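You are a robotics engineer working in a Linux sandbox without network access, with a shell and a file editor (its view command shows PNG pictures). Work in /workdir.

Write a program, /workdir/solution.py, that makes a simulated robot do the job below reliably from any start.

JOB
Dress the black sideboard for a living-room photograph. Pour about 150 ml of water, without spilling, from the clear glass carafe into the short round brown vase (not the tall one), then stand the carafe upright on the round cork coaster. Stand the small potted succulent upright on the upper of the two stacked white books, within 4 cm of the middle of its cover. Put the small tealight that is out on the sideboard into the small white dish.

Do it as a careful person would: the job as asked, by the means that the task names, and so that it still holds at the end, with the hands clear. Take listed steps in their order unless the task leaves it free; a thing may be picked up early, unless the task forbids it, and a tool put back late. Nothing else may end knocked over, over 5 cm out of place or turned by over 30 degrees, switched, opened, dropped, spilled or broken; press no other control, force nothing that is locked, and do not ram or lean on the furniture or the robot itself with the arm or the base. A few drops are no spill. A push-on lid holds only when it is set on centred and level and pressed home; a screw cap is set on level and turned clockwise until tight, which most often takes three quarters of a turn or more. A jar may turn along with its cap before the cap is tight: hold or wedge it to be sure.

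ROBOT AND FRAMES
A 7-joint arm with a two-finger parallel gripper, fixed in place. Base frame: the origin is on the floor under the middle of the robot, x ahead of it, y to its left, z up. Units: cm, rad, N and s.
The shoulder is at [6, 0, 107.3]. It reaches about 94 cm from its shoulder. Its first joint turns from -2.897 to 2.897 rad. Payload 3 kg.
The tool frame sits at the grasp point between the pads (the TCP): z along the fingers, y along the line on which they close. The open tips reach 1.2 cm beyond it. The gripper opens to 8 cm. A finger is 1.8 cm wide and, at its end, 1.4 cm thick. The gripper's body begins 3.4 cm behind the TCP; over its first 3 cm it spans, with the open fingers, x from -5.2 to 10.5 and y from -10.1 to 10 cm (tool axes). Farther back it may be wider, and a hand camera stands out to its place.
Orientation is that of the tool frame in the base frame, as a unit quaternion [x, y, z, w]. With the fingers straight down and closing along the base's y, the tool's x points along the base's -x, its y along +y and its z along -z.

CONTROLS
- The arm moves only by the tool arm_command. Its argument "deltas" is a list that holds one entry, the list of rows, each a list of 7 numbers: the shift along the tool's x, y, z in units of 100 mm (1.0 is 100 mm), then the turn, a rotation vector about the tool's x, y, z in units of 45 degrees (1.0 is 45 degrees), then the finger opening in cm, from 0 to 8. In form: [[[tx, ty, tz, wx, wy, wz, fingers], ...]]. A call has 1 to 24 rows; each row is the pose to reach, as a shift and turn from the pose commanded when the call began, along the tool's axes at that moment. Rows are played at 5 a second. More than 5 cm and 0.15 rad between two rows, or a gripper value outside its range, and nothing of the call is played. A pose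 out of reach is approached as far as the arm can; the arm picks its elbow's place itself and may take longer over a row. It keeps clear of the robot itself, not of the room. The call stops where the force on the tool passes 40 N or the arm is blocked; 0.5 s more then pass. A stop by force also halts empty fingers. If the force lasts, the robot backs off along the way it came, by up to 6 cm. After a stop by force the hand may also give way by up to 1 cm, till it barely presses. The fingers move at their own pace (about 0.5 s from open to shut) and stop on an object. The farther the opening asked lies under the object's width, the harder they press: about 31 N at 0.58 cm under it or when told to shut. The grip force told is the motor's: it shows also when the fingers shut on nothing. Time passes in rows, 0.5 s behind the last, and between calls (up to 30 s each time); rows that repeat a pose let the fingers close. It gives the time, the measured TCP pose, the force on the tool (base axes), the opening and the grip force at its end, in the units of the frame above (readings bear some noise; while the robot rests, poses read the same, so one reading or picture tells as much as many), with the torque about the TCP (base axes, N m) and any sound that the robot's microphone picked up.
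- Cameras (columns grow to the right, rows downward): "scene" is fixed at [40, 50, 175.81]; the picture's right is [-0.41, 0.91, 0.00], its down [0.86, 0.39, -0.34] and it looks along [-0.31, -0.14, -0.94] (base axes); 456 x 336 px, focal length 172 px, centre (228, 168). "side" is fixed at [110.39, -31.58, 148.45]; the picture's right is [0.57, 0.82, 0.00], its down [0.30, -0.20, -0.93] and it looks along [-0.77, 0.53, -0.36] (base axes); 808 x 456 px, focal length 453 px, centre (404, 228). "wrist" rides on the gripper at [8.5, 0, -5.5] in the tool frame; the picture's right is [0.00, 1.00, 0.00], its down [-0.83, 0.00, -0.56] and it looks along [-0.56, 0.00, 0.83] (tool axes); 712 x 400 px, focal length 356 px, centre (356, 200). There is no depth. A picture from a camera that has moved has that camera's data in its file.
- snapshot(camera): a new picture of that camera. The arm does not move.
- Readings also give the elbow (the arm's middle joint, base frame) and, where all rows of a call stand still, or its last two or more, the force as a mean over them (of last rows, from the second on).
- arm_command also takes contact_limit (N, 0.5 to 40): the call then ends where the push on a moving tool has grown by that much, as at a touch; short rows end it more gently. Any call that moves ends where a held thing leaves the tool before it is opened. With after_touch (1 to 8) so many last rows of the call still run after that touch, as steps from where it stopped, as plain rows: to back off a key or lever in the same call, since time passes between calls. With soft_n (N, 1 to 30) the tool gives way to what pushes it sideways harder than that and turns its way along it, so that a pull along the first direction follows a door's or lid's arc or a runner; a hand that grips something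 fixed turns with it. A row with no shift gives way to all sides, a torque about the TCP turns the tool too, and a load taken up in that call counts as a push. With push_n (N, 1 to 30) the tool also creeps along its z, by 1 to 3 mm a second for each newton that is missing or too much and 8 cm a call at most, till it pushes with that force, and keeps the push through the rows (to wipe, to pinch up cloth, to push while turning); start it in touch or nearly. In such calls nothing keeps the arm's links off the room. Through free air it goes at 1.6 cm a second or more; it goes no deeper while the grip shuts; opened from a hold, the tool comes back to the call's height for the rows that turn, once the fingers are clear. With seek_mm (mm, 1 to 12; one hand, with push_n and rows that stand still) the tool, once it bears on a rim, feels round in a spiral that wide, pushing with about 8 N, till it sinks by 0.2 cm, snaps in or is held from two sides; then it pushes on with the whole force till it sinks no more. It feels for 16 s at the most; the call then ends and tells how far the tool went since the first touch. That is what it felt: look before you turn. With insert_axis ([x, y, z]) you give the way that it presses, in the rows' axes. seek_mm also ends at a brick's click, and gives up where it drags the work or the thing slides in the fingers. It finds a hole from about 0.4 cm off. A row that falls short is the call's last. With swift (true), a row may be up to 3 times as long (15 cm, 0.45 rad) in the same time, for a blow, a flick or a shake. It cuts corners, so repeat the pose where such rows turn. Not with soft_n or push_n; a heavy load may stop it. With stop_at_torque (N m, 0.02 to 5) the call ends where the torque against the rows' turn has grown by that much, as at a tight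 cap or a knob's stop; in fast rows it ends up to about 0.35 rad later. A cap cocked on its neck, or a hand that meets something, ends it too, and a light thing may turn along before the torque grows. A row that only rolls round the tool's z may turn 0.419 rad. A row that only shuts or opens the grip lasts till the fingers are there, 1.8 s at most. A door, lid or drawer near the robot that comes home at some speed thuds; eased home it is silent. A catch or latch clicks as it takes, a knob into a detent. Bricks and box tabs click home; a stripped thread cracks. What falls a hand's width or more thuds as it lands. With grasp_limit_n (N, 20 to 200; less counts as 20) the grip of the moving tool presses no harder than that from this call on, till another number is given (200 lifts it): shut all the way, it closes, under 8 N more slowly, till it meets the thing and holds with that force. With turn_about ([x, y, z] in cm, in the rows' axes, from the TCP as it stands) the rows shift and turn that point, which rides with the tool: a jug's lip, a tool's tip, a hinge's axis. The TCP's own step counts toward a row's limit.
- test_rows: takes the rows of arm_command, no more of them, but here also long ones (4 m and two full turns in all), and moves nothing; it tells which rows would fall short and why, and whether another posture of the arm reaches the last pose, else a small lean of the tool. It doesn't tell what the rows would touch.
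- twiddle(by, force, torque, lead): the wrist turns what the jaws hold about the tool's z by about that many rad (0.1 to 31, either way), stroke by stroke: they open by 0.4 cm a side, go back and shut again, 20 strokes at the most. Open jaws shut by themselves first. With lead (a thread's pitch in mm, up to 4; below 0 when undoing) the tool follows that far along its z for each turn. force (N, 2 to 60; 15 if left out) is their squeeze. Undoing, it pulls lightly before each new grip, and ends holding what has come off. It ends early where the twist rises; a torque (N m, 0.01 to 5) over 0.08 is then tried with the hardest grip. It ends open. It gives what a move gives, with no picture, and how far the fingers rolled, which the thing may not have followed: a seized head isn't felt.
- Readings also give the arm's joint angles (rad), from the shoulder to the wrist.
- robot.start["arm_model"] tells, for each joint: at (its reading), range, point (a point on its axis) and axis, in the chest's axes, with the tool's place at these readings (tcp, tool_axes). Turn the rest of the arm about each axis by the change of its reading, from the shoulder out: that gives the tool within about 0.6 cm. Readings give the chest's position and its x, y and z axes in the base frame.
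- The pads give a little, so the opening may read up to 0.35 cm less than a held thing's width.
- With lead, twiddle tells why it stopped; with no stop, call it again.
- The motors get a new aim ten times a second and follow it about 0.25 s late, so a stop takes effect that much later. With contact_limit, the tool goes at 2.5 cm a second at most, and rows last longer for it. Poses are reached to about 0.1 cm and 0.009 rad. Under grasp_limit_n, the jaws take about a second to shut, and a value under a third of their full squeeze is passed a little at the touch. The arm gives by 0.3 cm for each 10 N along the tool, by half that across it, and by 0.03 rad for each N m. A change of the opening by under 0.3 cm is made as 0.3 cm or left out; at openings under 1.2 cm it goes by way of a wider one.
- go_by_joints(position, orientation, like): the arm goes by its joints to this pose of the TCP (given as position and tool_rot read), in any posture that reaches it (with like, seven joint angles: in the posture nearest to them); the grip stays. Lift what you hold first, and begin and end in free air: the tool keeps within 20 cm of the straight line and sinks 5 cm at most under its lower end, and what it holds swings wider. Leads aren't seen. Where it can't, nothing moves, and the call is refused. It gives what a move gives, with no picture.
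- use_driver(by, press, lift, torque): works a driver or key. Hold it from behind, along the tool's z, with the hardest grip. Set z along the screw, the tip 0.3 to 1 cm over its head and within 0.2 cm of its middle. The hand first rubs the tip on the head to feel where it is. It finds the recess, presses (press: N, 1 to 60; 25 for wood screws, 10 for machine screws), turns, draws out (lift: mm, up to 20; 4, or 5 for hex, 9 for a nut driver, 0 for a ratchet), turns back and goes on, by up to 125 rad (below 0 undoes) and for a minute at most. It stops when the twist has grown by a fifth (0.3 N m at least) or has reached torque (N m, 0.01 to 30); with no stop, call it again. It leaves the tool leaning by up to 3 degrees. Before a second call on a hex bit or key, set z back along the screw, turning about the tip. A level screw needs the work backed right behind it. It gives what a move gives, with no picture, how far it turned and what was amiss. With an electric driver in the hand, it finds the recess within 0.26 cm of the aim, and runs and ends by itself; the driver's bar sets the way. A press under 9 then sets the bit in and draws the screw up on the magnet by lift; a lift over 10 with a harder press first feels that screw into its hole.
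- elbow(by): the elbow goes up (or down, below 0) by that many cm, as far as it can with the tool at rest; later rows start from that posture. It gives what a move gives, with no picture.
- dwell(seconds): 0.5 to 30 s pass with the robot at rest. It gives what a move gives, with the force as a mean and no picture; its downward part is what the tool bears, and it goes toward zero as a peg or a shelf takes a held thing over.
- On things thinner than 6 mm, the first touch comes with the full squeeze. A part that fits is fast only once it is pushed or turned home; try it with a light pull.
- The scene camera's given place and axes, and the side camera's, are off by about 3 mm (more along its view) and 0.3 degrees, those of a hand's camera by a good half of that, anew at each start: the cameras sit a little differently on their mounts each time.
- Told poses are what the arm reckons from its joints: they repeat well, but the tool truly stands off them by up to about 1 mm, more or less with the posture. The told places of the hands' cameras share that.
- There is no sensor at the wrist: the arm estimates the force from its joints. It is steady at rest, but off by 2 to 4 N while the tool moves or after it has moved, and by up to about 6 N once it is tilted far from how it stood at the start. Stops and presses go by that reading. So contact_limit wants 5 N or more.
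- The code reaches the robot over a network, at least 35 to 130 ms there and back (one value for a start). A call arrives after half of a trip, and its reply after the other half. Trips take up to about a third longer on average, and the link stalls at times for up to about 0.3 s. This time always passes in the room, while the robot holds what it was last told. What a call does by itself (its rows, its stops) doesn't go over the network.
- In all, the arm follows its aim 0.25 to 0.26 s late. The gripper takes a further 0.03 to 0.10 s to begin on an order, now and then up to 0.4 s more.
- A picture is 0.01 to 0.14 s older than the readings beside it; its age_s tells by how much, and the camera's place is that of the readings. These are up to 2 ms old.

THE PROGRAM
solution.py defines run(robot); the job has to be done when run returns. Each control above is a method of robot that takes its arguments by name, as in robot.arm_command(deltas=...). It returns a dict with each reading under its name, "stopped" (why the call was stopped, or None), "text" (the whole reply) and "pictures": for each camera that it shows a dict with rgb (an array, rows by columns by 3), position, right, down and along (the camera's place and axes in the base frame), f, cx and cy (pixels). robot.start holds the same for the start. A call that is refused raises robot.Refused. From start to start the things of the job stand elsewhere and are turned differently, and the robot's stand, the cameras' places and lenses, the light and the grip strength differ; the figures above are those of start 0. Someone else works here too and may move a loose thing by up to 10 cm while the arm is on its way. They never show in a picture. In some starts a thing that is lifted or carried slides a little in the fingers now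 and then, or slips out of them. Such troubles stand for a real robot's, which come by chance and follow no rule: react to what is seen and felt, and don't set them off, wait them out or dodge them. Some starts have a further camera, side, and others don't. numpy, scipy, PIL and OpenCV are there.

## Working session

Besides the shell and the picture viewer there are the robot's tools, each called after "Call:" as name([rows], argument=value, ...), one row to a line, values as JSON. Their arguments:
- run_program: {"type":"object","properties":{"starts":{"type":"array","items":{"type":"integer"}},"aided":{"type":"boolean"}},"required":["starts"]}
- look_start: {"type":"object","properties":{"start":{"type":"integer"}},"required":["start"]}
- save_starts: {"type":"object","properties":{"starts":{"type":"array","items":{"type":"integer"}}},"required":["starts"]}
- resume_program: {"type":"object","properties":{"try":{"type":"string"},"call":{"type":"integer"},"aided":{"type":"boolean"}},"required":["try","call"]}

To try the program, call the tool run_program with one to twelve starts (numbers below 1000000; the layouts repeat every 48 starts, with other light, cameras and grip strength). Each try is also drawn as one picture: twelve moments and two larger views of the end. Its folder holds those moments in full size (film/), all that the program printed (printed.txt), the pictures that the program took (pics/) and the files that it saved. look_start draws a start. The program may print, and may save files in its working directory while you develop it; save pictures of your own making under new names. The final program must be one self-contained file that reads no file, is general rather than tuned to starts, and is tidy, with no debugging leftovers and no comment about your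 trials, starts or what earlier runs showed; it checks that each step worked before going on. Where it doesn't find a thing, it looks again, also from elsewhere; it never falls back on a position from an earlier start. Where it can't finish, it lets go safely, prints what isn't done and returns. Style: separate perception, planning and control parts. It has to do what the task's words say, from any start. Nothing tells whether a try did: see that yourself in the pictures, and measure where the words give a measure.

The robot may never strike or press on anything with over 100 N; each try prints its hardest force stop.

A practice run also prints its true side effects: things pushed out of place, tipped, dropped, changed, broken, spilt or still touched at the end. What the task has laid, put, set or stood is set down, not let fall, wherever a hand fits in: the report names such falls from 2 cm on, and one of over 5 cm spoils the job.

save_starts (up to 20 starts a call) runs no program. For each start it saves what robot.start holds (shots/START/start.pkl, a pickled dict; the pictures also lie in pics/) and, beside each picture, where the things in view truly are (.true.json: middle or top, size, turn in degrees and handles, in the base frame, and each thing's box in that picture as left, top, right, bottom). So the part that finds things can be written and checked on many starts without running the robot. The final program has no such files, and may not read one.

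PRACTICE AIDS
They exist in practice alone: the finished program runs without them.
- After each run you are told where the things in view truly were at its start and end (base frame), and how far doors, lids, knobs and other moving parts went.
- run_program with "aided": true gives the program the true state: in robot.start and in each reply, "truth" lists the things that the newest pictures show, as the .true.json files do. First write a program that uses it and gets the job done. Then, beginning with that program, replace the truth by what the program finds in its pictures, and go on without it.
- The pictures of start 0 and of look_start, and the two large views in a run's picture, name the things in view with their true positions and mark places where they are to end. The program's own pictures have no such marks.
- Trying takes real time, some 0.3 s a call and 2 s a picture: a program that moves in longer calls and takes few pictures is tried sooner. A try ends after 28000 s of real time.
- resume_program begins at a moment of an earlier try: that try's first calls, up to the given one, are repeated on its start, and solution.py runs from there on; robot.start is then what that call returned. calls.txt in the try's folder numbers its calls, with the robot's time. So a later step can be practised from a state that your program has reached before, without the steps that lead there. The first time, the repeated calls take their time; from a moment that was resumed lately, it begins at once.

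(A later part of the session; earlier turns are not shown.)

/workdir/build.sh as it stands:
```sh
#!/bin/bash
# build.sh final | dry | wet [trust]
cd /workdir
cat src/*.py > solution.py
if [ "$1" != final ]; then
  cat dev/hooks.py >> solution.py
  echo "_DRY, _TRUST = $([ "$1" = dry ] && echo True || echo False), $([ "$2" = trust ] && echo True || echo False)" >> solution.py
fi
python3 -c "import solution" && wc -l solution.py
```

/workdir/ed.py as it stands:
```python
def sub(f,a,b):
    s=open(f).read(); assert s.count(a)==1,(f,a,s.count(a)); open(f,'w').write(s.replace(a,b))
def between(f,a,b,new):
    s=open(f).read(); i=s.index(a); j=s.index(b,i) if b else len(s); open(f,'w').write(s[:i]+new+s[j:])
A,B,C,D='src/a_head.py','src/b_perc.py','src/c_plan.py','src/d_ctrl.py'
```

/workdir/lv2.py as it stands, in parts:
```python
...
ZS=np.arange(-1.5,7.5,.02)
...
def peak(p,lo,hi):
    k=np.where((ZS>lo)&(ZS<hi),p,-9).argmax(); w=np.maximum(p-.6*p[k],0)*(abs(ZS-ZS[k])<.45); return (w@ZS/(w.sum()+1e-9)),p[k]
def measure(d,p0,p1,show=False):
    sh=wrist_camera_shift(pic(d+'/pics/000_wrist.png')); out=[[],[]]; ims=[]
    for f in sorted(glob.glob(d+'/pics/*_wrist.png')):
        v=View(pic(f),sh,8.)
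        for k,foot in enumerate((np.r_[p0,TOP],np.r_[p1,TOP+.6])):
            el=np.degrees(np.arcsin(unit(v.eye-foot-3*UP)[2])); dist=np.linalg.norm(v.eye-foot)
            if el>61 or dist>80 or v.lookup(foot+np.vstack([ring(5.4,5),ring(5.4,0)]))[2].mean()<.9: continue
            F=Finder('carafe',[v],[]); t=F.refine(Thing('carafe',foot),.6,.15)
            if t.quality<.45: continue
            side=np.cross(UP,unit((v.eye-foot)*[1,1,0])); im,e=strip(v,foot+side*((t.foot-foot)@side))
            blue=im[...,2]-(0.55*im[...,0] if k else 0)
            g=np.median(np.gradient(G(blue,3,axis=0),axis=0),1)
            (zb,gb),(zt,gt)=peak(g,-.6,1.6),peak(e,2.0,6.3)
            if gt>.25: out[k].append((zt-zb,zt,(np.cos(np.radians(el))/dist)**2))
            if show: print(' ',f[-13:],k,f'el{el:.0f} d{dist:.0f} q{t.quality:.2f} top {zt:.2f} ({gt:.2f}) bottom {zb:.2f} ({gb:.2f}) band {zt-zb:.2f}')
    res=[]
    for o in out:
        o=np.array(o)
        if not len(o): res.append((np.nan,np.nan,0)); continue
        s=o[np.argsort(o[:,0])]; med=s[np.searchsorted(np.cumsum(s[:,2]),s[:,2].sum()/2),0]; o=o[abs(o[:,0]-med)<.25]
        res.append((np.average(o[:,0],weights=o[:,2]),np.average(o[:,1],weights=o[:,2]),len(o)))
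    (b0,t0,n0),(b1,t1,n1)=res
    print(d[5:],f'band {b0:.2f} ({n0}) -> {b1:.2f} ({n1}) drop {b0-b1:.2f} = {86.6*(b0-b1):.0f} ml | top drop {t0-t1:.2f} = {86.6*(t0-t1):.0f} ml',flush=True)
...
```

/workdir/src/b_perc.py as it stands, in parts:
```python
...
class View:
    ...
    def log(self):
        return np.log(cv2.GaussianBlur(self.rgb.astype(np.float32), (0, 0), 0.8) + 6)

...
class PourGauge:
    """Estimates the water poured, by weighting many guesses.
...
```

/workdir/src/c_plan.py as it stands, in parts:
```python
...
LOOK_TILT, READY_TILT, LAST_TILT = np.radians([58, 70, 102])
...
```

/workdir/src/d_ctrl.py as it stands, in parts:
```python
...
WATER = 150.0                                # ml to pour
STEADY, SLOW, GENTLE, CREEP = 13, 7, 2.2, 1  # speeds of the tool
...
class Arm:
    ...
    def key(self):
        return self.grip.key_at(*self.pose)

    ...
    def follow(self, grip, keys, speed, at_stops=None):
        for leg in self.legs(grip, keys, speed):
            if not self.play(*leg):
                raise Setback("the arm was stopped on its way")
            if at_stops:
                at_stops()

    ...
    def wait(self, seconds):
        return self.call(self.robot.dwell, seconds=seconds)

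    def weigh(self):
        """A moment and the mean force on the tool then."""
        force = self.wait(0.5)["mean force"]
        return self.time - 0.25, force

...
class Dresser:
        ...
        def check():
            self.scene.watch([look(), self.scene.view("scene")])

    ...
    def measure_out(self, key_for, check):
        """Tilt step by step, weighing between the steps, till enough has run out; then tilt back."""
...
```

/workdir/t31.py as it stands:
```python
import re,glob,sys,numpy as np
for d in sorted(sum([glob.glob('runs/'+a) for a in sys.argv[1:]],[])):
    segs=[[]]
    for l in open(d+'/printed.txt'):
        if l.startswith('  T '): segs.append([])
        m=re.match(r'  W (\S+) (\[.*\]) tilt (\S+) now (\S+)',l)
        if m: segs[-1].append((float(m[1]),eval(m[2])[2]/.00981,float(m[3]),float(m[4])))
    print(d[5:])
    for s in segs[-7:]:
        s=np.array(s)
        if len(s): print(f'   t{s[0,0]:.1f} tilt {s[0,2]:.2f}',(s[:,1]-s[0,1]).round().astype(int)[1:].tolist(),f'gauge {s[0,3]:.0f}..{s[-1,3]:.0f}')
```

```bash
cd /workdir && export OMP_NUM_THREADS=1 OPENBLAS_NUM_THREADS=1; python3 - <<'E'
from ed import *
sub('lv2.py',"""            (zb,gb),(zt,gt)=peak(g,-.6,1.6),peak(e,2.0,6.3)
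""","""            (zb,gb),(zt,gt)=peak(g,-.6,1.6),peak(e,2.0,6.3)
            z2,g2=peak(g,zb+.5,zb+.95)
            if k and g2>.4*gb and z2>zb+.4: zb,gb=z2,g2
""")
sub('lv2.py',"(abs(ZS-ZS[k])<.45)","(abs(ZS-ZS[k])<.35)")
sub('lv2.py',"s[:,2].sum()/2),0]","s[:,2].sum()*.25),0]")
E
grep -l "^  T " runs/01[0-4]*/printed.txt | tr '\n' ' '; cat gfit.py | head -50
(python3 lv2.py runs/016_start* runs/015_start6[1-5] runs/015_start7* runs/013_start* > o1.txt 2>&1 & python3 lv2.py runs/017_start* runs/014_start* runs/012_start* > o2.txt 2>&1; wait); cat o1.txt o2.txt | cut -d'|' -f1
```

```text
runs/013_start53/printed.txt runs/013_start58/printed.txt runs/013_start59/printed.txt runs/013_start60/printed.txt runs/014_start60/printed.txt runs/014_start66/printed.txt runs/014_start69/printed.txt runs/014_start70/printed.txt runs/014_start72/printed.txt runs/014_start76/printed.txt from rl import *
import re
from scipy.optimize import least_squares
for d in sys.argv[1:]:
    d=sorted(glob.glob(f'runs/*{d}'))[-1];ev=[]
    for l in open(d+'/printed.txt'):
        if l.startswith('  W '): x=[float(a) for a in re.findall(r'-?\d+\.?\d*',l)];ev.append(('W',x[0],x[3],x[4],x[5]))
        if l.startswith('  T '): x=[float(a) for a in l.split()[1:]];ev.append(('T',*x))
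    def sim(p):
        on,pd,ease=p;t=ev[0][1];E=(ev[0][3]-on)*pd;tot=0;res=[];cur=[]
        for e in ev+[('T',ev[-1][1]+.9,0)]:
            out=E-(E**-.5+ease*(e[1]-t)/2)**-2 if E>0 else 0;E-=out;tot+=out;t=e[1]
            if e[0]=='W': cur.append(e[2]/.00981-tot)
            else: E+=pd*e[2];res+=list(cur-np.mean(cur));cur=[]
        return np.array(res),tot
    s=min((least_squares(lambda p:sim(p)[0],[o,29,.04],loss='soft_l1',f_scale=2,x_scale=[1,3,.01]) for o in np.arange(76,92,1.)),key=lambda s:s.cost)
    print(d,s.x.round(3).tolist(),'total',round(sim(s.x)[1]),'rms',sim(s.x)[0].std().round(1),'last',ev[-1])
016_start61 band 3.53 (3) -> 3.43 (8) drop 0.10 = 8 ml 
016_start79 band 3.64 (2) -> 3.50 (8) drop 0.14 = 12 ml 
016_start80 band 4.68 (5) -> 4.62 (8) drop 0.06 = 5 ml 
016_start81 band 4.08 (2) -> 3.97 (9) drop 0.11 = 9 ml 
016_start82 band 3.95 (5) -> 3.95 (6) drop 0.00 = 0 ml 
016_start83 band 3.91 (3) -> 3.80 (9) drop 0.12 = 10 ml 
015_start61 band 3.55 (2) -> 3.45 (3) drop 0.10 = 9 ml 
015_start62 band 4.68 (1) -> 4.58 (4) drop 0.10 = 8 ml 
015_start63 band 3.65 (3) -> 3.63 (5) drop 0.02 = 2 ml 
015_start64 band 4.62 (1) -> 4.58 (2) drop 0.04 = 4 ml 
015_start65 band 3.93 (4) -> 3.86 (3) drop 0.07 = 6 ml 
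015_start71 band 4.38 (2) -> 4.35 (2) drop 0.03 = 2 ml 
015_start74 band 4.46 (1) -> 4.33 (3) drop 0.12 = 11 ml 
015_start75 band 3.38 (4) -> 3.35 (3) drop 0.03 = 3 ml 
015_start77 band 4.12 (1) -> 3.97 (2) drop 0.15 = 13 ml 
015_start78 band 3.95 (2) -> 3.67 (2) drop 0.28 = 24 ml 
013_start53 band 4.67 (4) -> 2.91 (1) drop 1.75 = 152 ml 
013_start58 band 4.72 (2) -> 2.76 (3) drop 1.96 = 170 ml 
013_start59 band 3.44 (1) -> 1.60 (1) drop 1.85 = 160 ml 
013_start60 band 4.21 (2) -> -0.48 (1) drop 4.69 = 406 ml 
017_start100 band 4.75 (2) -> 2.72 (8) drop 2.03 = 176 ml 
017_start102 band 4.64 (5) -> 2.64 (11) drop 2.01 = 174 ml 
017_start103 band 3.94 (4) -> 2.22 (8) drop 1.72 = 149 ml 
017_start105 band 3.99 (5) -> 2.07 (7) drop 1.92 = 167 ml 
017_start107 band 4.82 (3) -> 2.93 (6) drop 1.89 = 164 ml 
017_start109 band 3.80 (3) -> 1.84 (11) drop 1.96 = 170 ml 
017_start98 band 3.70 (4) -> 2.20 (11) drop 1.50 = 130 ml 
017_start99 band 3.44 (3) -> 1.72 (9) drop 1.72 = 149 ml 
014_start60 band 4.18 (2) -> 2.53 (3) drop 1.66 = 143 ml 
014_start66 band 3.78 (4) -> 2.17 (2) drop 1.62 = 140 ml 
014_start69 band 3.75 (1) -> 2.10 (3) drop 1.66 = 144 ml 
014_start70 band 4.79 (4) -> 3.14 (4) drop 1.65 = 143 ml 
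014_start72 band 4.55 (4) -> 2.76 (2) drop 1.79 = 155 ml 
014_start76 band 4.30 (2) -> 2.79 (3) drop 1.51 = 131 ml 
012_start50 band 4.52 (3) -> 3.43 (2) drop 1.09 = 95 ml 
012_start53 band 4.65 (10) -> 0.16 (4) drop 4.49 = 389 ml 
012_start58 band 4.73 (9) -> 3.38 (4) drop 1.35 = 117 ml 
```

```bash
cd /workdir && export OMP_NUM_THREADS=1 OPENBLAS_NUM_THREADS=1; cat > g2.py <<'E'
from rl import *
import re
from scipy.optimize import least_squares
M={'013_start53':152,'013_start58':170,'013_start59':160,'017_start100':176,'017_start102':174,'017_start103':149,'017_start105':167,'017_start107':164,'017_start109':170,'017_start98':130,'017_start99':149,'014_start60':143,'014_start66':140,'014_start69':144,'014_start70':143,'014_start72':155,'014_start76':131}
M={k:v-7 for k,v in M.items()}
def events(d):
    ev=[]
    for l in open('runs/'+d+'/printed.txt'):
        if l.startswith('  W '): x=[float(a) for a in re.findall(r'-?\d+\.?\d*',l)];ev.append(('W',x[0],x[3],x[4],x[1:4]))
        if l.startswith('  T '): x=[float(a) for a in l.split()[1:]];ev.append(('T',*x))
    return ev
EV={d:events(d) for d in M}
def sim(ev,on,pd,ease,dt=0,tail=.9,pw=1.5):
    t=ev[0][1];E=(ev[0][3]-on)*pd;tot=0;res=[];cur=[]
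    for e in ev+[('T',ev[-1][1]+tail-dt,0)]:
        te=e[1]+(dt if e[0]=='T' else 0)
        out=E-(E**(1-pw)+ease*40**(1.5-pw)*(te-t)*(pw-1))**(1/(1-pw)) if E>0 else 0;E-=out;tot+=out;t=te
        if e[0]=='W': cur.append(e[2]/.00981-tot)
        else: E+=pd*e[2];res+=list(cur-np.mean(cur));cur=[]
    return np.array(res),tot
if __name__=='__main__':
    ons=[min(np.arange(76,95,.1),key=lambda o:abs(sim(EV[d],o,30,.04)[1]-M[d])) for d in M]
    for wt in (0,.4):
        def f(p):
            out=[]
            for d,o in zip(M,p[4:]):
                r,t=sim(EV[d],o,p[0],p[1],p[2],pw=p[3]); out+=list(r[-22:])+[wt*(t-M[d])]
            return np.array(out)
        s=least_squares(f,[30,.04,0,1.5]+ons,loss='cauchy',f_scale=3,x_scale=[3,.01,.3,.2]+[1]*len(ons)); p=s.x
        print(wt,p[:4].round(3).tolist(),'cost',s.cost)
        e=np.array([sim(EV[d],o,p[0],p[1],p[2],pw=p[3])[1]-M[d] for d,o in zip(M,p[4:])]);print(e.round(),e.mean(),e.std())
    for d,o in zip(M,p[4:]):
        r=sim(EV[d],o,p[0],p[1],p[2],pw=p[3])[0]; it=iter(r); s=''.join(' |' if e[0]=='T' else f' {next(it):.0f}' for e in EV[d])
        print(d,M[d],f'{o:.1f}',s[-75:])
E
python3 g2.py
```

```text
0 [33.353, 0.054, 0.179, 1.077] cost 381.29325626281576
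[ 8. -1.  0.  1. -4.  7.  1. -9.  3. 58. 26. 15. 19. 14.  9.  2.  1.] 8.789981891129603 14.924091606684618/workdir/g2.py:17: RuntimeWarning: invalid value encountered in scalar power
  out=E-(E**(1-pw)+ease*40**(1.5-pw)*(te-t)*(pw-1))**(1/(1-pw)) if E>0 else 0;E-=out;tot+=out;t=te
Traceback (most recent call last):
  File "/workdir/g2.py", line 29, in <module>
    s=least_squares(f,[30,.04,0,1.5]+ons,loss='cauchy',f_scale=3,x_scale=[3,.01,.3,.2]+[1]*len(ons)); p=s.x
ValueError: array must not contain infs or NaNs
```

```bash
cd /workdir && export OMP_NUM_THREADS=1 OPENBLAS_NUM_THREADS=1; python3 - <<'E'
from ed import *
sub('g2.py',"x_scale=[3,.01,.3,.2]+[1]*len(ons))","x_scale=[3,.01,.3,.2]+[1]*len(ons),bounds=([10,.001,-1,1.001]+[0]*len(ons),[50,1,.8,3]+[200]*len(ons)))")
E
python3 g2.py; python3 t31.py '014*' '013*'; grep -A8 "^  W 139.7" runs/017_start98/printed.txt | grep " W";  grep -A8 "^  W 149.9" runs/017_start98/printed.txt | grep " W"; grep -B3 -A12 "^  T 12[0-9]" runs/017_start107/printed.txt | cut -c1-110 | head -24
```

```text
0 [35.064, 0.051, 0.122, 1.276] cost 386.1023510039756
[16.  7.  7. 10.  3. 14.  9. -3. 11. 66. 34. 22. 27. 21. 16.  8. 10.] 16.427710008792424 15.226279993145296
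0.4 [32.218, 0.056, 0.261, 1.001] cost 431.67965622048706
[ 1. -3. -2. -2. -4.  1. -2. -4. -1.  3. 14.  3.  7.  3.  2. -1. -1.] 0.9081752827872132 4.267090443193296
013_start53 145 83.8 10 7 -17 | 2 -0 -1 | -1 -1 3 | -1 1 1 | 0 -0 0 | -4 1 1 3 | 2 0 -2 | -2 1 0
013_start58 163 84.1 2 | -1 0 0 | 5 -1 -3 | 0 0 -1 | 2 -1 -0 | -1 1 -0 | -1 1 -0 1 -1 | 1 -2 0 1
013_start59 153 87.4 0 -0 | 2 1 -2 | -2 -0 2 | 0 -2 1 | 1 -0 -0 | 2 -1 -1 | 0 0 0 -1 | 4 0 -1 -3
017_start100 169 82.4 2 -0 -1 | 0 1 -1 | 0 0 -1 | 1 -0 -1 | 0 -0 0 | -3 -1 0 2 2 | 1 -0 -1 | -0 0
017_start102 167 82.7  0 0 0 | -2 0 1 | 2 -0 -1 | 1 -0 -1 | 1 -1 -1 | -1 -1 -1 2 | -1 2 -1 | 1 -1
017_start103 142 85.2  1 1 | 2 -1 -2 | -0 -1 1 | 4 -4 -1 | -0 1 -0 | -0 -1 1 0 | 2 -2 1 -1 | 0 -0
017_start105 160 85.0 | -5 3 3 | -1 0 0 | 1 -0 -0 | 1 1 -1 | -2 -0 2 | 3 1 -1 -2 | 1 0 -1 -1 -0 1
017_start107 157 82.2 1 | 0 0 0 | -1 -1 1 | -1 -1 1 | 7 -3 -3 | -2 1 0 | -1 -1 1 1 | -0 -0 0 0 -0
017_start109 163 89.5 0 0 | -1 -1 1 | 1 -1 1 | -2 1 0 | 0 1 -1 | 1 -2 1 | 3 1 -1 -3 | 1 1 -1 -1 0
017_start98 123 85.8  | 0 -1 0 | 0 1 -1 | -2 2 -1 | -20 9 11 | -1 -3 1 2 | -9 4 5 | 4 -3 -2 -1 2
017_start99 142 86.3 | -2 2 0 | -2 1 2 | 0 -1 0 | 2 -0 -1 | -1 1 1 | -3 1 3 | 2 0 1 -3 | -1 1 -0
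014_start60 136 83.6 1 | 0 0 0 | -1 0 0 | 1 0 -2 | -1 1 0 | -4 -0 2 3 | 2 1 -1 -2 | 2 -4 -1 -1 2
014_start66 133 84.5 2 -0 -1 | -1 -1 1 | -1 -0 1 | 2 -1 -1 | -1 -2 0 3 | 3 0 -1 -2 | 0 2 0 -2 -1
014_start69 137 85.0 1 0 -1 | 0 0 0 | 0 0 0 | -2 1 1 | 0 1 -0 -2 | 20 -6 -5 -5 -4 | -1 -2 -2 2 1
014_start70 136 82.7  -1 | 1 -0 -0 | -2 0 1 | -2 1 1 | 0 0 0 | 0 -2 0 1 | -3 -1 1 3 | 0 0 0 0 -1
014_start72 148 83.0 -0 | -0 1 -0 | 0 0 -1 | 0 -0 -0 | 2 -1 -1 | -3 -2 1 3 | -0 -2 -0 2 0 | -0 0
014_start76 124 83.1 0 0 | 0 0 0 | 4 -0 -3 | -0 -1 2 | 9 0 -10 | -1 -3 1 0 3 | 3 -0 -2 -0 | 0 -0
013_start53
   t88.2 tilt 79.58 [-2, -3] gauge 2..0
   t92.5 tilt 81.24 [0, 4] gauge 1..2
   t97.0 tilt 82.75 [2, 2] gauge 5..1
   t101.5 tilt 84.41 [6, 9] gauge 2..7
   t105.8 tilt 85.96 [19, 27, 34] gauge 14..68
   t111.0 tilt 87.52 [12, 17] gauge 84..101
   t115.5 tilt 89.19 [20, 28] gauge 125..147
013_start58
   t89.5 tilt 79.76 [1, 1] gauge 4..1
   t93.8 tilt 80.72 [-6, -8] gauge 2..0
   t98.3 tilt 83.17 [0, -1] gauge 2..0
   t103.5 tilt 84.52 [2, 5] gauge 1..2
   t107.8 tilt 85.63 [14, 18] gauge 4..20
   t112.2 tilt 87.70 [24, 33, 42, 44] gauge 36..100
   t118.7 tilt 89.37 [14, 24, 31] gauge 121..149
013_start59
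   t109.3 tilt 82.37 [-1, -4] gauge 1..0
   t114.0 tilt 84.71 [2, 4] gauge 3..2
   t118.8 tilt 85.79 [-2, 1] gauge 4..3
   t123.5 tilt 87.84 [8, 12] gauge 8..18
   t128.2 tilt 88.93 [10, 15] gauge 27..56
   t133.2 tilt 90.88 [19, 29, 33] gauge 79..111
   t139.1 tilt 92.14 [10, 15, 17] gauge 128..148
013_start60
   t87.8 tilt 79.67 [5, 6] gauge 7..1
   t92.2 tilt 80.54 [2, 6] gauge 2..7
   t96.7 tilt 83.04 [7, 9] gauge 16..5
   t101.0 tilt 84.83 [131, 163] gauge 12..29
   t105.5 tilt 85.63 [4, 7] gauge 37..43
   t110.0 tilt 88.19 [8, 13] gauge 64..52
   t114.8 tilt 90.44 [63] gauge 157..239
014_start60
   t90.5 tilt 79.62 [0, 0] gauge 2..0
   t94.8 tilt 81.17 [1, 1] gauge 1..0
   t99.0 tilt 82.71 [-1, -3] gauge 2..0
   t103.2 tilt 84.68 [9, 13] gauge 2..13
   t107.5 tilt 85.91 [15, 24, 31] gauge 23..70
   t112.8 tilt 87.55 [14, 21, 27] gauge 92..117
   t118.0 tilt 88.62 [2, 9, 12, 17] gauge 129..149
014_start66
   t90.0 tilt 79.47 [-2, -3] gauge 1..0
   t94.2 tilt 81.16 [0, 2] gauge 1..1
   t98.3 tilt 83.12 [1, 2] gauge 4..1
   t102.5 tilt 83.93 [-3, -3] gauge 2..0
   t106.8 tilt 86.12 [12, 20, 28] gauge 3..52
   t112.0 tilt 87.44 [10, 16, 20] gauge 71..92
   t117.3 tilt 89.29 [19, 28, 33, 38] gauge 116..147
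014_start69
   t92.8 tilt 81.46 [-1, -2] gauge 3..0
   t97.0 tilt 82.61 [0, 0] gauge 1..0
   t101.0 tilt 84.46 [0, 0] gauge 2..0
   t105.0 tilt 85.92 [6, 9] gauge 2..6
   t109.2 tilt 87.52 [14, 21, 25] gauge 13..61
   t114.2 tilt 89.22 [-11, 0, 7, 12] gauge 84..118
   t120.3 tilt 90.01 [7, 11, 18, 19] gauge 129..147
014_start70
   t82.8 tilt 78.11 [-1, -1] gauge 1..0
   t87.0 tilt 79.64 [2, 3] gauge 1..1
   t91.2 tilt 81.27 [3, 3] gauge 2..0
   t95.2 tilt 82.57 [0, 0] gauge 1..0
   t99.5 tilt 84.48 [11, 21, 28] gauge 2..50
   t104.7 tilt 86.09 [15, 25, 33] gauge 70..98
   t109.8 tilt 87.46 [13, 21, 27, 30] gauge 118..147
014_start72
   t88.8 tilt 79.67 [1, 0] gauge 2..0
   t93.0 tilt 81.11 [0, -1] gauge 1..0
   t97.2 tilt 83.00 [0, 0] gauge 2..0
   t101.5 tilt 84.36 [9, 16] gauge 1..26
   t105.7 tilt 85.76 [13, 23, 31] gauge 41..74
   t110.8 tilt 87.71 [14, 25, 35, 37] gauge 97..132
   t117.2 tilt 88.27 [7] gauge 142..148
014_start76
   t87.0 tilt 79.93 [0, 0] gauge 2..0
   t91.0 tilt 81.10 [-4, -7] gauge 1..0
   t95.2 tilt 82.94 [-1, 2] gauge 1..2
   t99.5 tilt 84.07 [-8, -17] gauge 4..1
   t103.5 tilt 86.21 [13, 28, 34, 42] gauge 4..89
   t109.7 tilt 87.58 [10, 16, 23] gauge 106..130
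   t114.8 tilt 88.24 [6] gauge 140..146
  W 149.95 [-0.65, 1.66, -8.51] tilt 89.22 now 94 end 135
  W 151.35 [-0.72, 1.58, -8.25] tilt 89.22 now 106 end 137
  W 152.55 [-0.74, 1.62, -8.16] tilt 89.22 now 114 end 138
   t 121.6 [  6.2   75.77 122.07] F [-0.61, -1.08, -10.32] w 7.07 38.9 q [ 1.68  0.25 -0.09  1.71 -2.4   0.51 
  W 121.35 [-0.61, -1.08, -10.32] tilt 82.86 now 1 end 1
   t 122.4 [  6.11  75.8  122.16] F [-0.6, -1.5, -11.1] w 7.07 39.3 q [ 1.68  0.25 -0.1   1.71 -2.37  0.5  -2.
  T 122.10 1.33
   t 123.5 [  6.09  75.85 122.07] F [-0.52, -2.03, -10.36] w 7.07 38.8 q [ 1.68  0.25 -0.1   1.71 -2.38  0.5  
  W 123.25 [-0.52, -2.03, -10.36] tilt 84.36 now 2 end 5
   pic 46 wrist
   t 124.7 [  6.09  75.85 122.08] F [-0.5, -2.07, -10.22] w 7.07 39.2 q [ 1.68  0.25 -0.1   1.71 -2.38  0.5  -
  W 124.45 [-0.5, -2.07, -10.22] tilt 84.36 now 8 end 16
   t 125.8 [  6.09  75.85 122.08] F [-0.51, -2.08, -10.16] w 7.07 39.2 q [ 1.68  0.25 -0.1   1.71 -2.38  0.5  
  W 125.55 [-0.51, -2.08, -10.16] tilt 84.36 now 30 end 48
   t 126.8 [  6.    75.8  122.13] F [-1.0, -1.6, -8.3] w 7.07 39.1 q [ 1.68  0.25 -0.1   1.71 -2.38  0.51 -2.1
  T 126.50 1.73
   t 127.9 [  6.    75.8  122.16] F [-0.99, -1.51, -8.17] w 7.07 38.3 q [ 1.68  0.25 -0.1   1.71 -2.38  0.51 -
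  W 127.65 [-0.99, -1.51, -8.17] tilt 86.08 now 50 end 90
   pic 47 wrist
   t 129.2 [  5.99  75.8  122.15] F [-0.97, -1.5, -8.0] w 7.07 38.8 q [ 1.68  0.25 -0.1   1.71 -2.38  0.51 -2.
  W 128.95 [-0.97, -1.5, -8.0] tilt 86.08 now 72 end 106
   t 130.3 [  6.    75.8  122.16] F [-0.96, -1.51, -7.89] w 7.07 38.4 q [ 1.68  0.25 -0.1   1.71 -2.38  0.51 -
  W 130.05 [-0.96, -1.51, -7.89] tilt 86.16 now 84 end 112
   t 131.3 [  6.    75.8  122.16] F [-0.96, -1.51, -7.83] w 7.07 38.4 q [ 1.68  0.25 -0.1   1.71 -2.38  0.51 -
  W 131.05 [-0.96, -1.51, -7.83] tilt 86.16 now 93 end 118
   t 132.2 [  5.91  75.86 122.04] F [-0.2, -1.7, -7.3] w 7.07 39.2 q [ 1.68  0.25 -0.1   1.71 -2.39  0.5  -2.2
  T 131.90 1.61
```

```bash
cd /workdir && export OMP_NUM_THREADS=1 OPENBLAS_NUM_THREADS=1; cat > g3.py <<'E'
from g2 import *
R=[]
for d in M:
    on=min(np.arange(76,95,.1),key=lambda o:abs(sim(EV[d],o,32.2,.056,.26,pw=1.001)[1]-M[d]))
    segs=[[]]
    for e in EV[d]:
        if e[0]=='T': segs.append([])
        elif e[3]<on-1.2: segs[-1].append(np.array(e[4])/.00981)
    for s in segs:
        if len(s)>2: R.append(np.diff(s,axis=0)[:2])
R=np.array(R);print(len(R))
for k in (0,1):
    z=R[:,k,2];sw=np.linalg.norm(R[:,k,:2],axis=1)
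    print('diff',k,'mean',z.mean().round(2),'pct',np.percentile(abs(z),[50,70,80,90,95,98,100]).round(1))
    for lo,hi in ((0,2),(2,4),(4,7),(7,12),(12,999)):
        m=(sw>=lo)&(sw<hi); print('  side',lo,hi,m.sum(),'rms',np.sqrt((z[m]**2).mean()).round(1) if m.any() else '',np.sort(z[m&(abs(z)>4.5)]).round())
big=abs(R[:,0,2])>5; print(R[big].reshape(-1,6).round())
E
python3 g3.py
```

```text
150
diff 0 mean 0.84 pct [  1.    2.    3.1   4.1   9.8  28.6 186.5]
  side 0 2 59 rms 1.6 []
  side 2 4 61 rms 2.1 [5. 5. 8.]
  side 4 7 20 rms 8.1 [-34.  -8.  -6.]
  side 7 12 3 rms 2.9 []
  side 12 999 7 rms 74.1 [-37. -29. -24.  11.  18.  19. 187.]
diff 1 mean -0.24 pct [ 1.   2.   2.   3.1  4.1  4.1 24.5]
  side 0 2 74 rms 1.7 [6.]
  side 2 4 65 rms 1.9 []
  side 4 7 9 rms 1.9 []
  side 7 12 0 rms  []
  side 12 999 2 rms 19.3 [-24. -12.]
[[-38. -21.  19.   0.   1.   1.]
 [  3.   3.  -6.   1.  -1.  -2.]
 [  2.  -3.   5.  -1.   2.  -1.]
 [-31.  12. -29.  -1.   2.   0.]
 [  2.   4.  -8.   1.   0.  -2.]
 [ -2.   3.   8.   0.  -1.   0.]
 [  7. -22.  18.   1.   2.   1.]
 [ 12.  -9. -37.   0.   0.   0.]
 [-19.   3.  11.  -1.  -3.   4.]
 [  3.   2.   5.  -2.   0.   0.]
 [-47.  -9. 187.  -3.  -1.  -1.]
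 [ 21.  80. -24.  -1.   0.   0.]
 [ -4.  -1. -34.   0.   2.  -2.]]
```

```bash
cd /workdir && export OMP_NUM_THREADS=1 OPENBLAS_NUM_THREADS=1; cp -r src src_bak2; python3 - <<'E'
from ed import *
between(B,'class PourGauge:',None,'''class PourGauge:
    """Estimates the water poured, by weighting many guesses.

    The arm's force reading has a bias that changes with each move, so it weighs only what runs out while the arm
    rests. A model of the flow over the lip bridges the moves.
    """
    COUNT = 30000
    PER_DEGREE = 32.0  # ml that the carafe holds less for each degree of tilt
    RATE = 0.35        # the flow over the lip, as a share of the excess per second
    NOISE = 1.4        # of one weighing, in ml
    JUMP = 12.0        # typical size of a jump in the bias while the arm settles, in ml

    def __init__(self, time, degrees, random):
        self.time, self.degrees, self.random = time, degrees, random
        self.excess = random.uniform(-850, 0, self.COUNT)  # ml above what the tilted carafe can hold
        self.per_degree = random.normal(self.PER_DEGREE, 1.5, self.COUNT)
        self.rate = self.RATE * random.lognormal(0, 0.1, self.COUNT)
        self.total, self.bias, self.misfit = np.zeros((3, self.COUNT))
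        self.bias_variance, self.force, self.samples = 0.0, np.zeros(3), 0

    def outflow(self, seconds):
        return np.maximum(self.excess, 0) * (1 - np.exp(-self.rate * seconds))

    def advance(self, time):
        out = self.outflow(max(time - self.time, 0))
        self.time, self.total, self.excess = time, self.total + out, self.excess - out

    def weights(self):
        weights = np.exp(self.misfit.min() - self.misfit)
        return weights / weights.sum()

    def weighed(self, time, newtons):
        """Take in a force reading; the first one after a move only fixes the bias."""
        self.advance(time)
        force = np.asarray(newtons) / 0.00981
        if self.samples:
            self.correct(force[2] - self.total - self.bias, np.linalg.norm((force - self.force)[:2]))
        else:
            self.bias, self.bias_variance = force[2] - self.total, self.NOISE ** 2
        self.force, self.samples = force, self.samples + 1

    def correct(self, surprise, sideways):
        """Either the bias has stayed or it has jumped, which is likelier soon after a move or with a sideways change."""
        variance = self.bias_variance + self.NOISE ** 2
        odds = (0.05 if self.samples == 1 else 0.01) * (1 + (sideways / 4.5) ** 5)
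        stayed = np.exp(-surprise ** 2 / variance / 2) / np.sqrt(2 * np.pi * variance)
        size = max(self.JUMP, sideways)
        jumped = odds * size / np.pi / (size ** 2 + surprise ** 2)
        gain = 1 - stayed / (stayed + jumped) * self.NOISE ** 2 / variance
        self.misfit -= np.log(stayed + jumped)
        self.bias, self.bias_variance = self.bias + gain * surprise, gain * self.NOISE ** 2

    def tilted(self, time, degrees):
        self.advance(time)
        pick = self.random.choice(self.COUNT, self.COUNT, p=self.weights())
        self.per_degree = self.per_degree[pick] + self.random.normal(0, 0.2, self.COUNT)
        self.rate = self.rate[pick] * self.random.lognormal(0, 0.03, self.COUNT)
        sag = np.minimum(3 * self.random.standard_t(2, self.COUNT), 15)  # the carafe may give in the fingers
        self.excess = self.excess[pick] + (degrees - self.degrees) * self.per_degree + sag
        self.total, self.misfit = self.total[pick], np.zeros(self.COUNT)
        self.degrees, self.samples = degrees, 0

    def poured(self, seconds_ahead=0.0):
        """Millilitres poured by now, or by some time later if the tilt stays."""
        return self.weights() @ (self.total + self.outflow(seconds_ahead))
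''')
E
cat > g4.py <<'E'
from g2 import *
def replay(ev,mode):
    g=PourGauge(ev[0][1],ev[0][3],np.random.default_rng(0));last=ev[0][3]
    for i,e in enumerate(ev):
        if e[0]=='W': g.weighed(e[1],e[4]);last=e[3]
        else: g.tilted(e[1]+.3,ev[i+1][3] if mode else last+e[2])
    w=g.weights();x=g.total+g.outflow(.9)
    return w@x,np.sqrt(w@x**2-(w@x)**2)
for mode in (0,1):
    R=np.array([replay(EV[d],mode) for d in M]);e=R[:,0]-list(M.values());print(e.round(),e.mean().round(1),e.std().round(1),R[:,1].round())
E
python3 g4.py
```

```text
[ 10. -11. -15.   1.  -7.   0. -12.   1. -13.  32.  21.  17.   2.   9.   8.   7.  26.] 4.6 13.6 [ 7.  9.  9.  7.  7.  7.  6. 10.  7. 12.  7.  7.  7.  7.  6.  6. 21.]
[  8. -10. -13.  -0.  -6.  -0. -10.   0. -12.  28.  18.  21.   1.   9.   8.   5.  23.] 4.1 12.5 [ 8.  9.  8.  7.  7.  7.  6.  9.  7. 12.  7.  8.  6.  7.  5.  6. 21.]
```

```bash
cd /workdir; export OMP_NUM_THREADS=1 OPENBLAS_NUM_THREADS=1; python3 - <<'E'
from ed import *
between(D,'    def measure_out(','    # ----- the job','''    def measure_out(self, key_for, check):
        """Tilt step by step, weighing between the steps, till enough has run out; then tilt back."""
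        arm, tilt, before = self.arm, READY_TILT, self.poured
        arm.follow(arm.grip, key_for(tilt), SLOW)
        gauge, wanted = PourGauge(arm.time, np.degrees(abs(arm.key[4])), self.random), WATER - before
        try:
            while not self.emptied:
                gauge.weighed(*arm.weigh())
                self.poured = before + gauge.poured(0.9)
                if gauge.samples == 1:
                    check()
                elif gauge.poured(1.4) > wanted:
                    break
                elif gauge.settled() and gauge.poured(6) < wanted:
                    tilt += np.radians(np.clip((wanted + 12 - gauge.poured(1000)) / gauge.PER_DEGREE, 0.6, 1.6))
                    arm.follow(arm.grip, key_for(tilt), STEADY)
                    gauge.tilted(arm.time, np.degrees(abs(arm.key[4])))
                    self.emptied = tilt > LAST_TILT
        finally:
            arm.follow(arm.grip, [key_for(angle) for angle in np.linspace(tilt, READY_TILT, 5)[1:]], 1.6 * STEADY)
            arm.wait(1.0)

''')
open(B,'a').write('''
    def settled(self):
        """Whether the flow has surely died down since the last move."""
        return self.samples > 2 and self.weights() @ (self.excess > 3) < 0.02
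''')
E
./build.sh wet
```

```text
1842 solution.py
```

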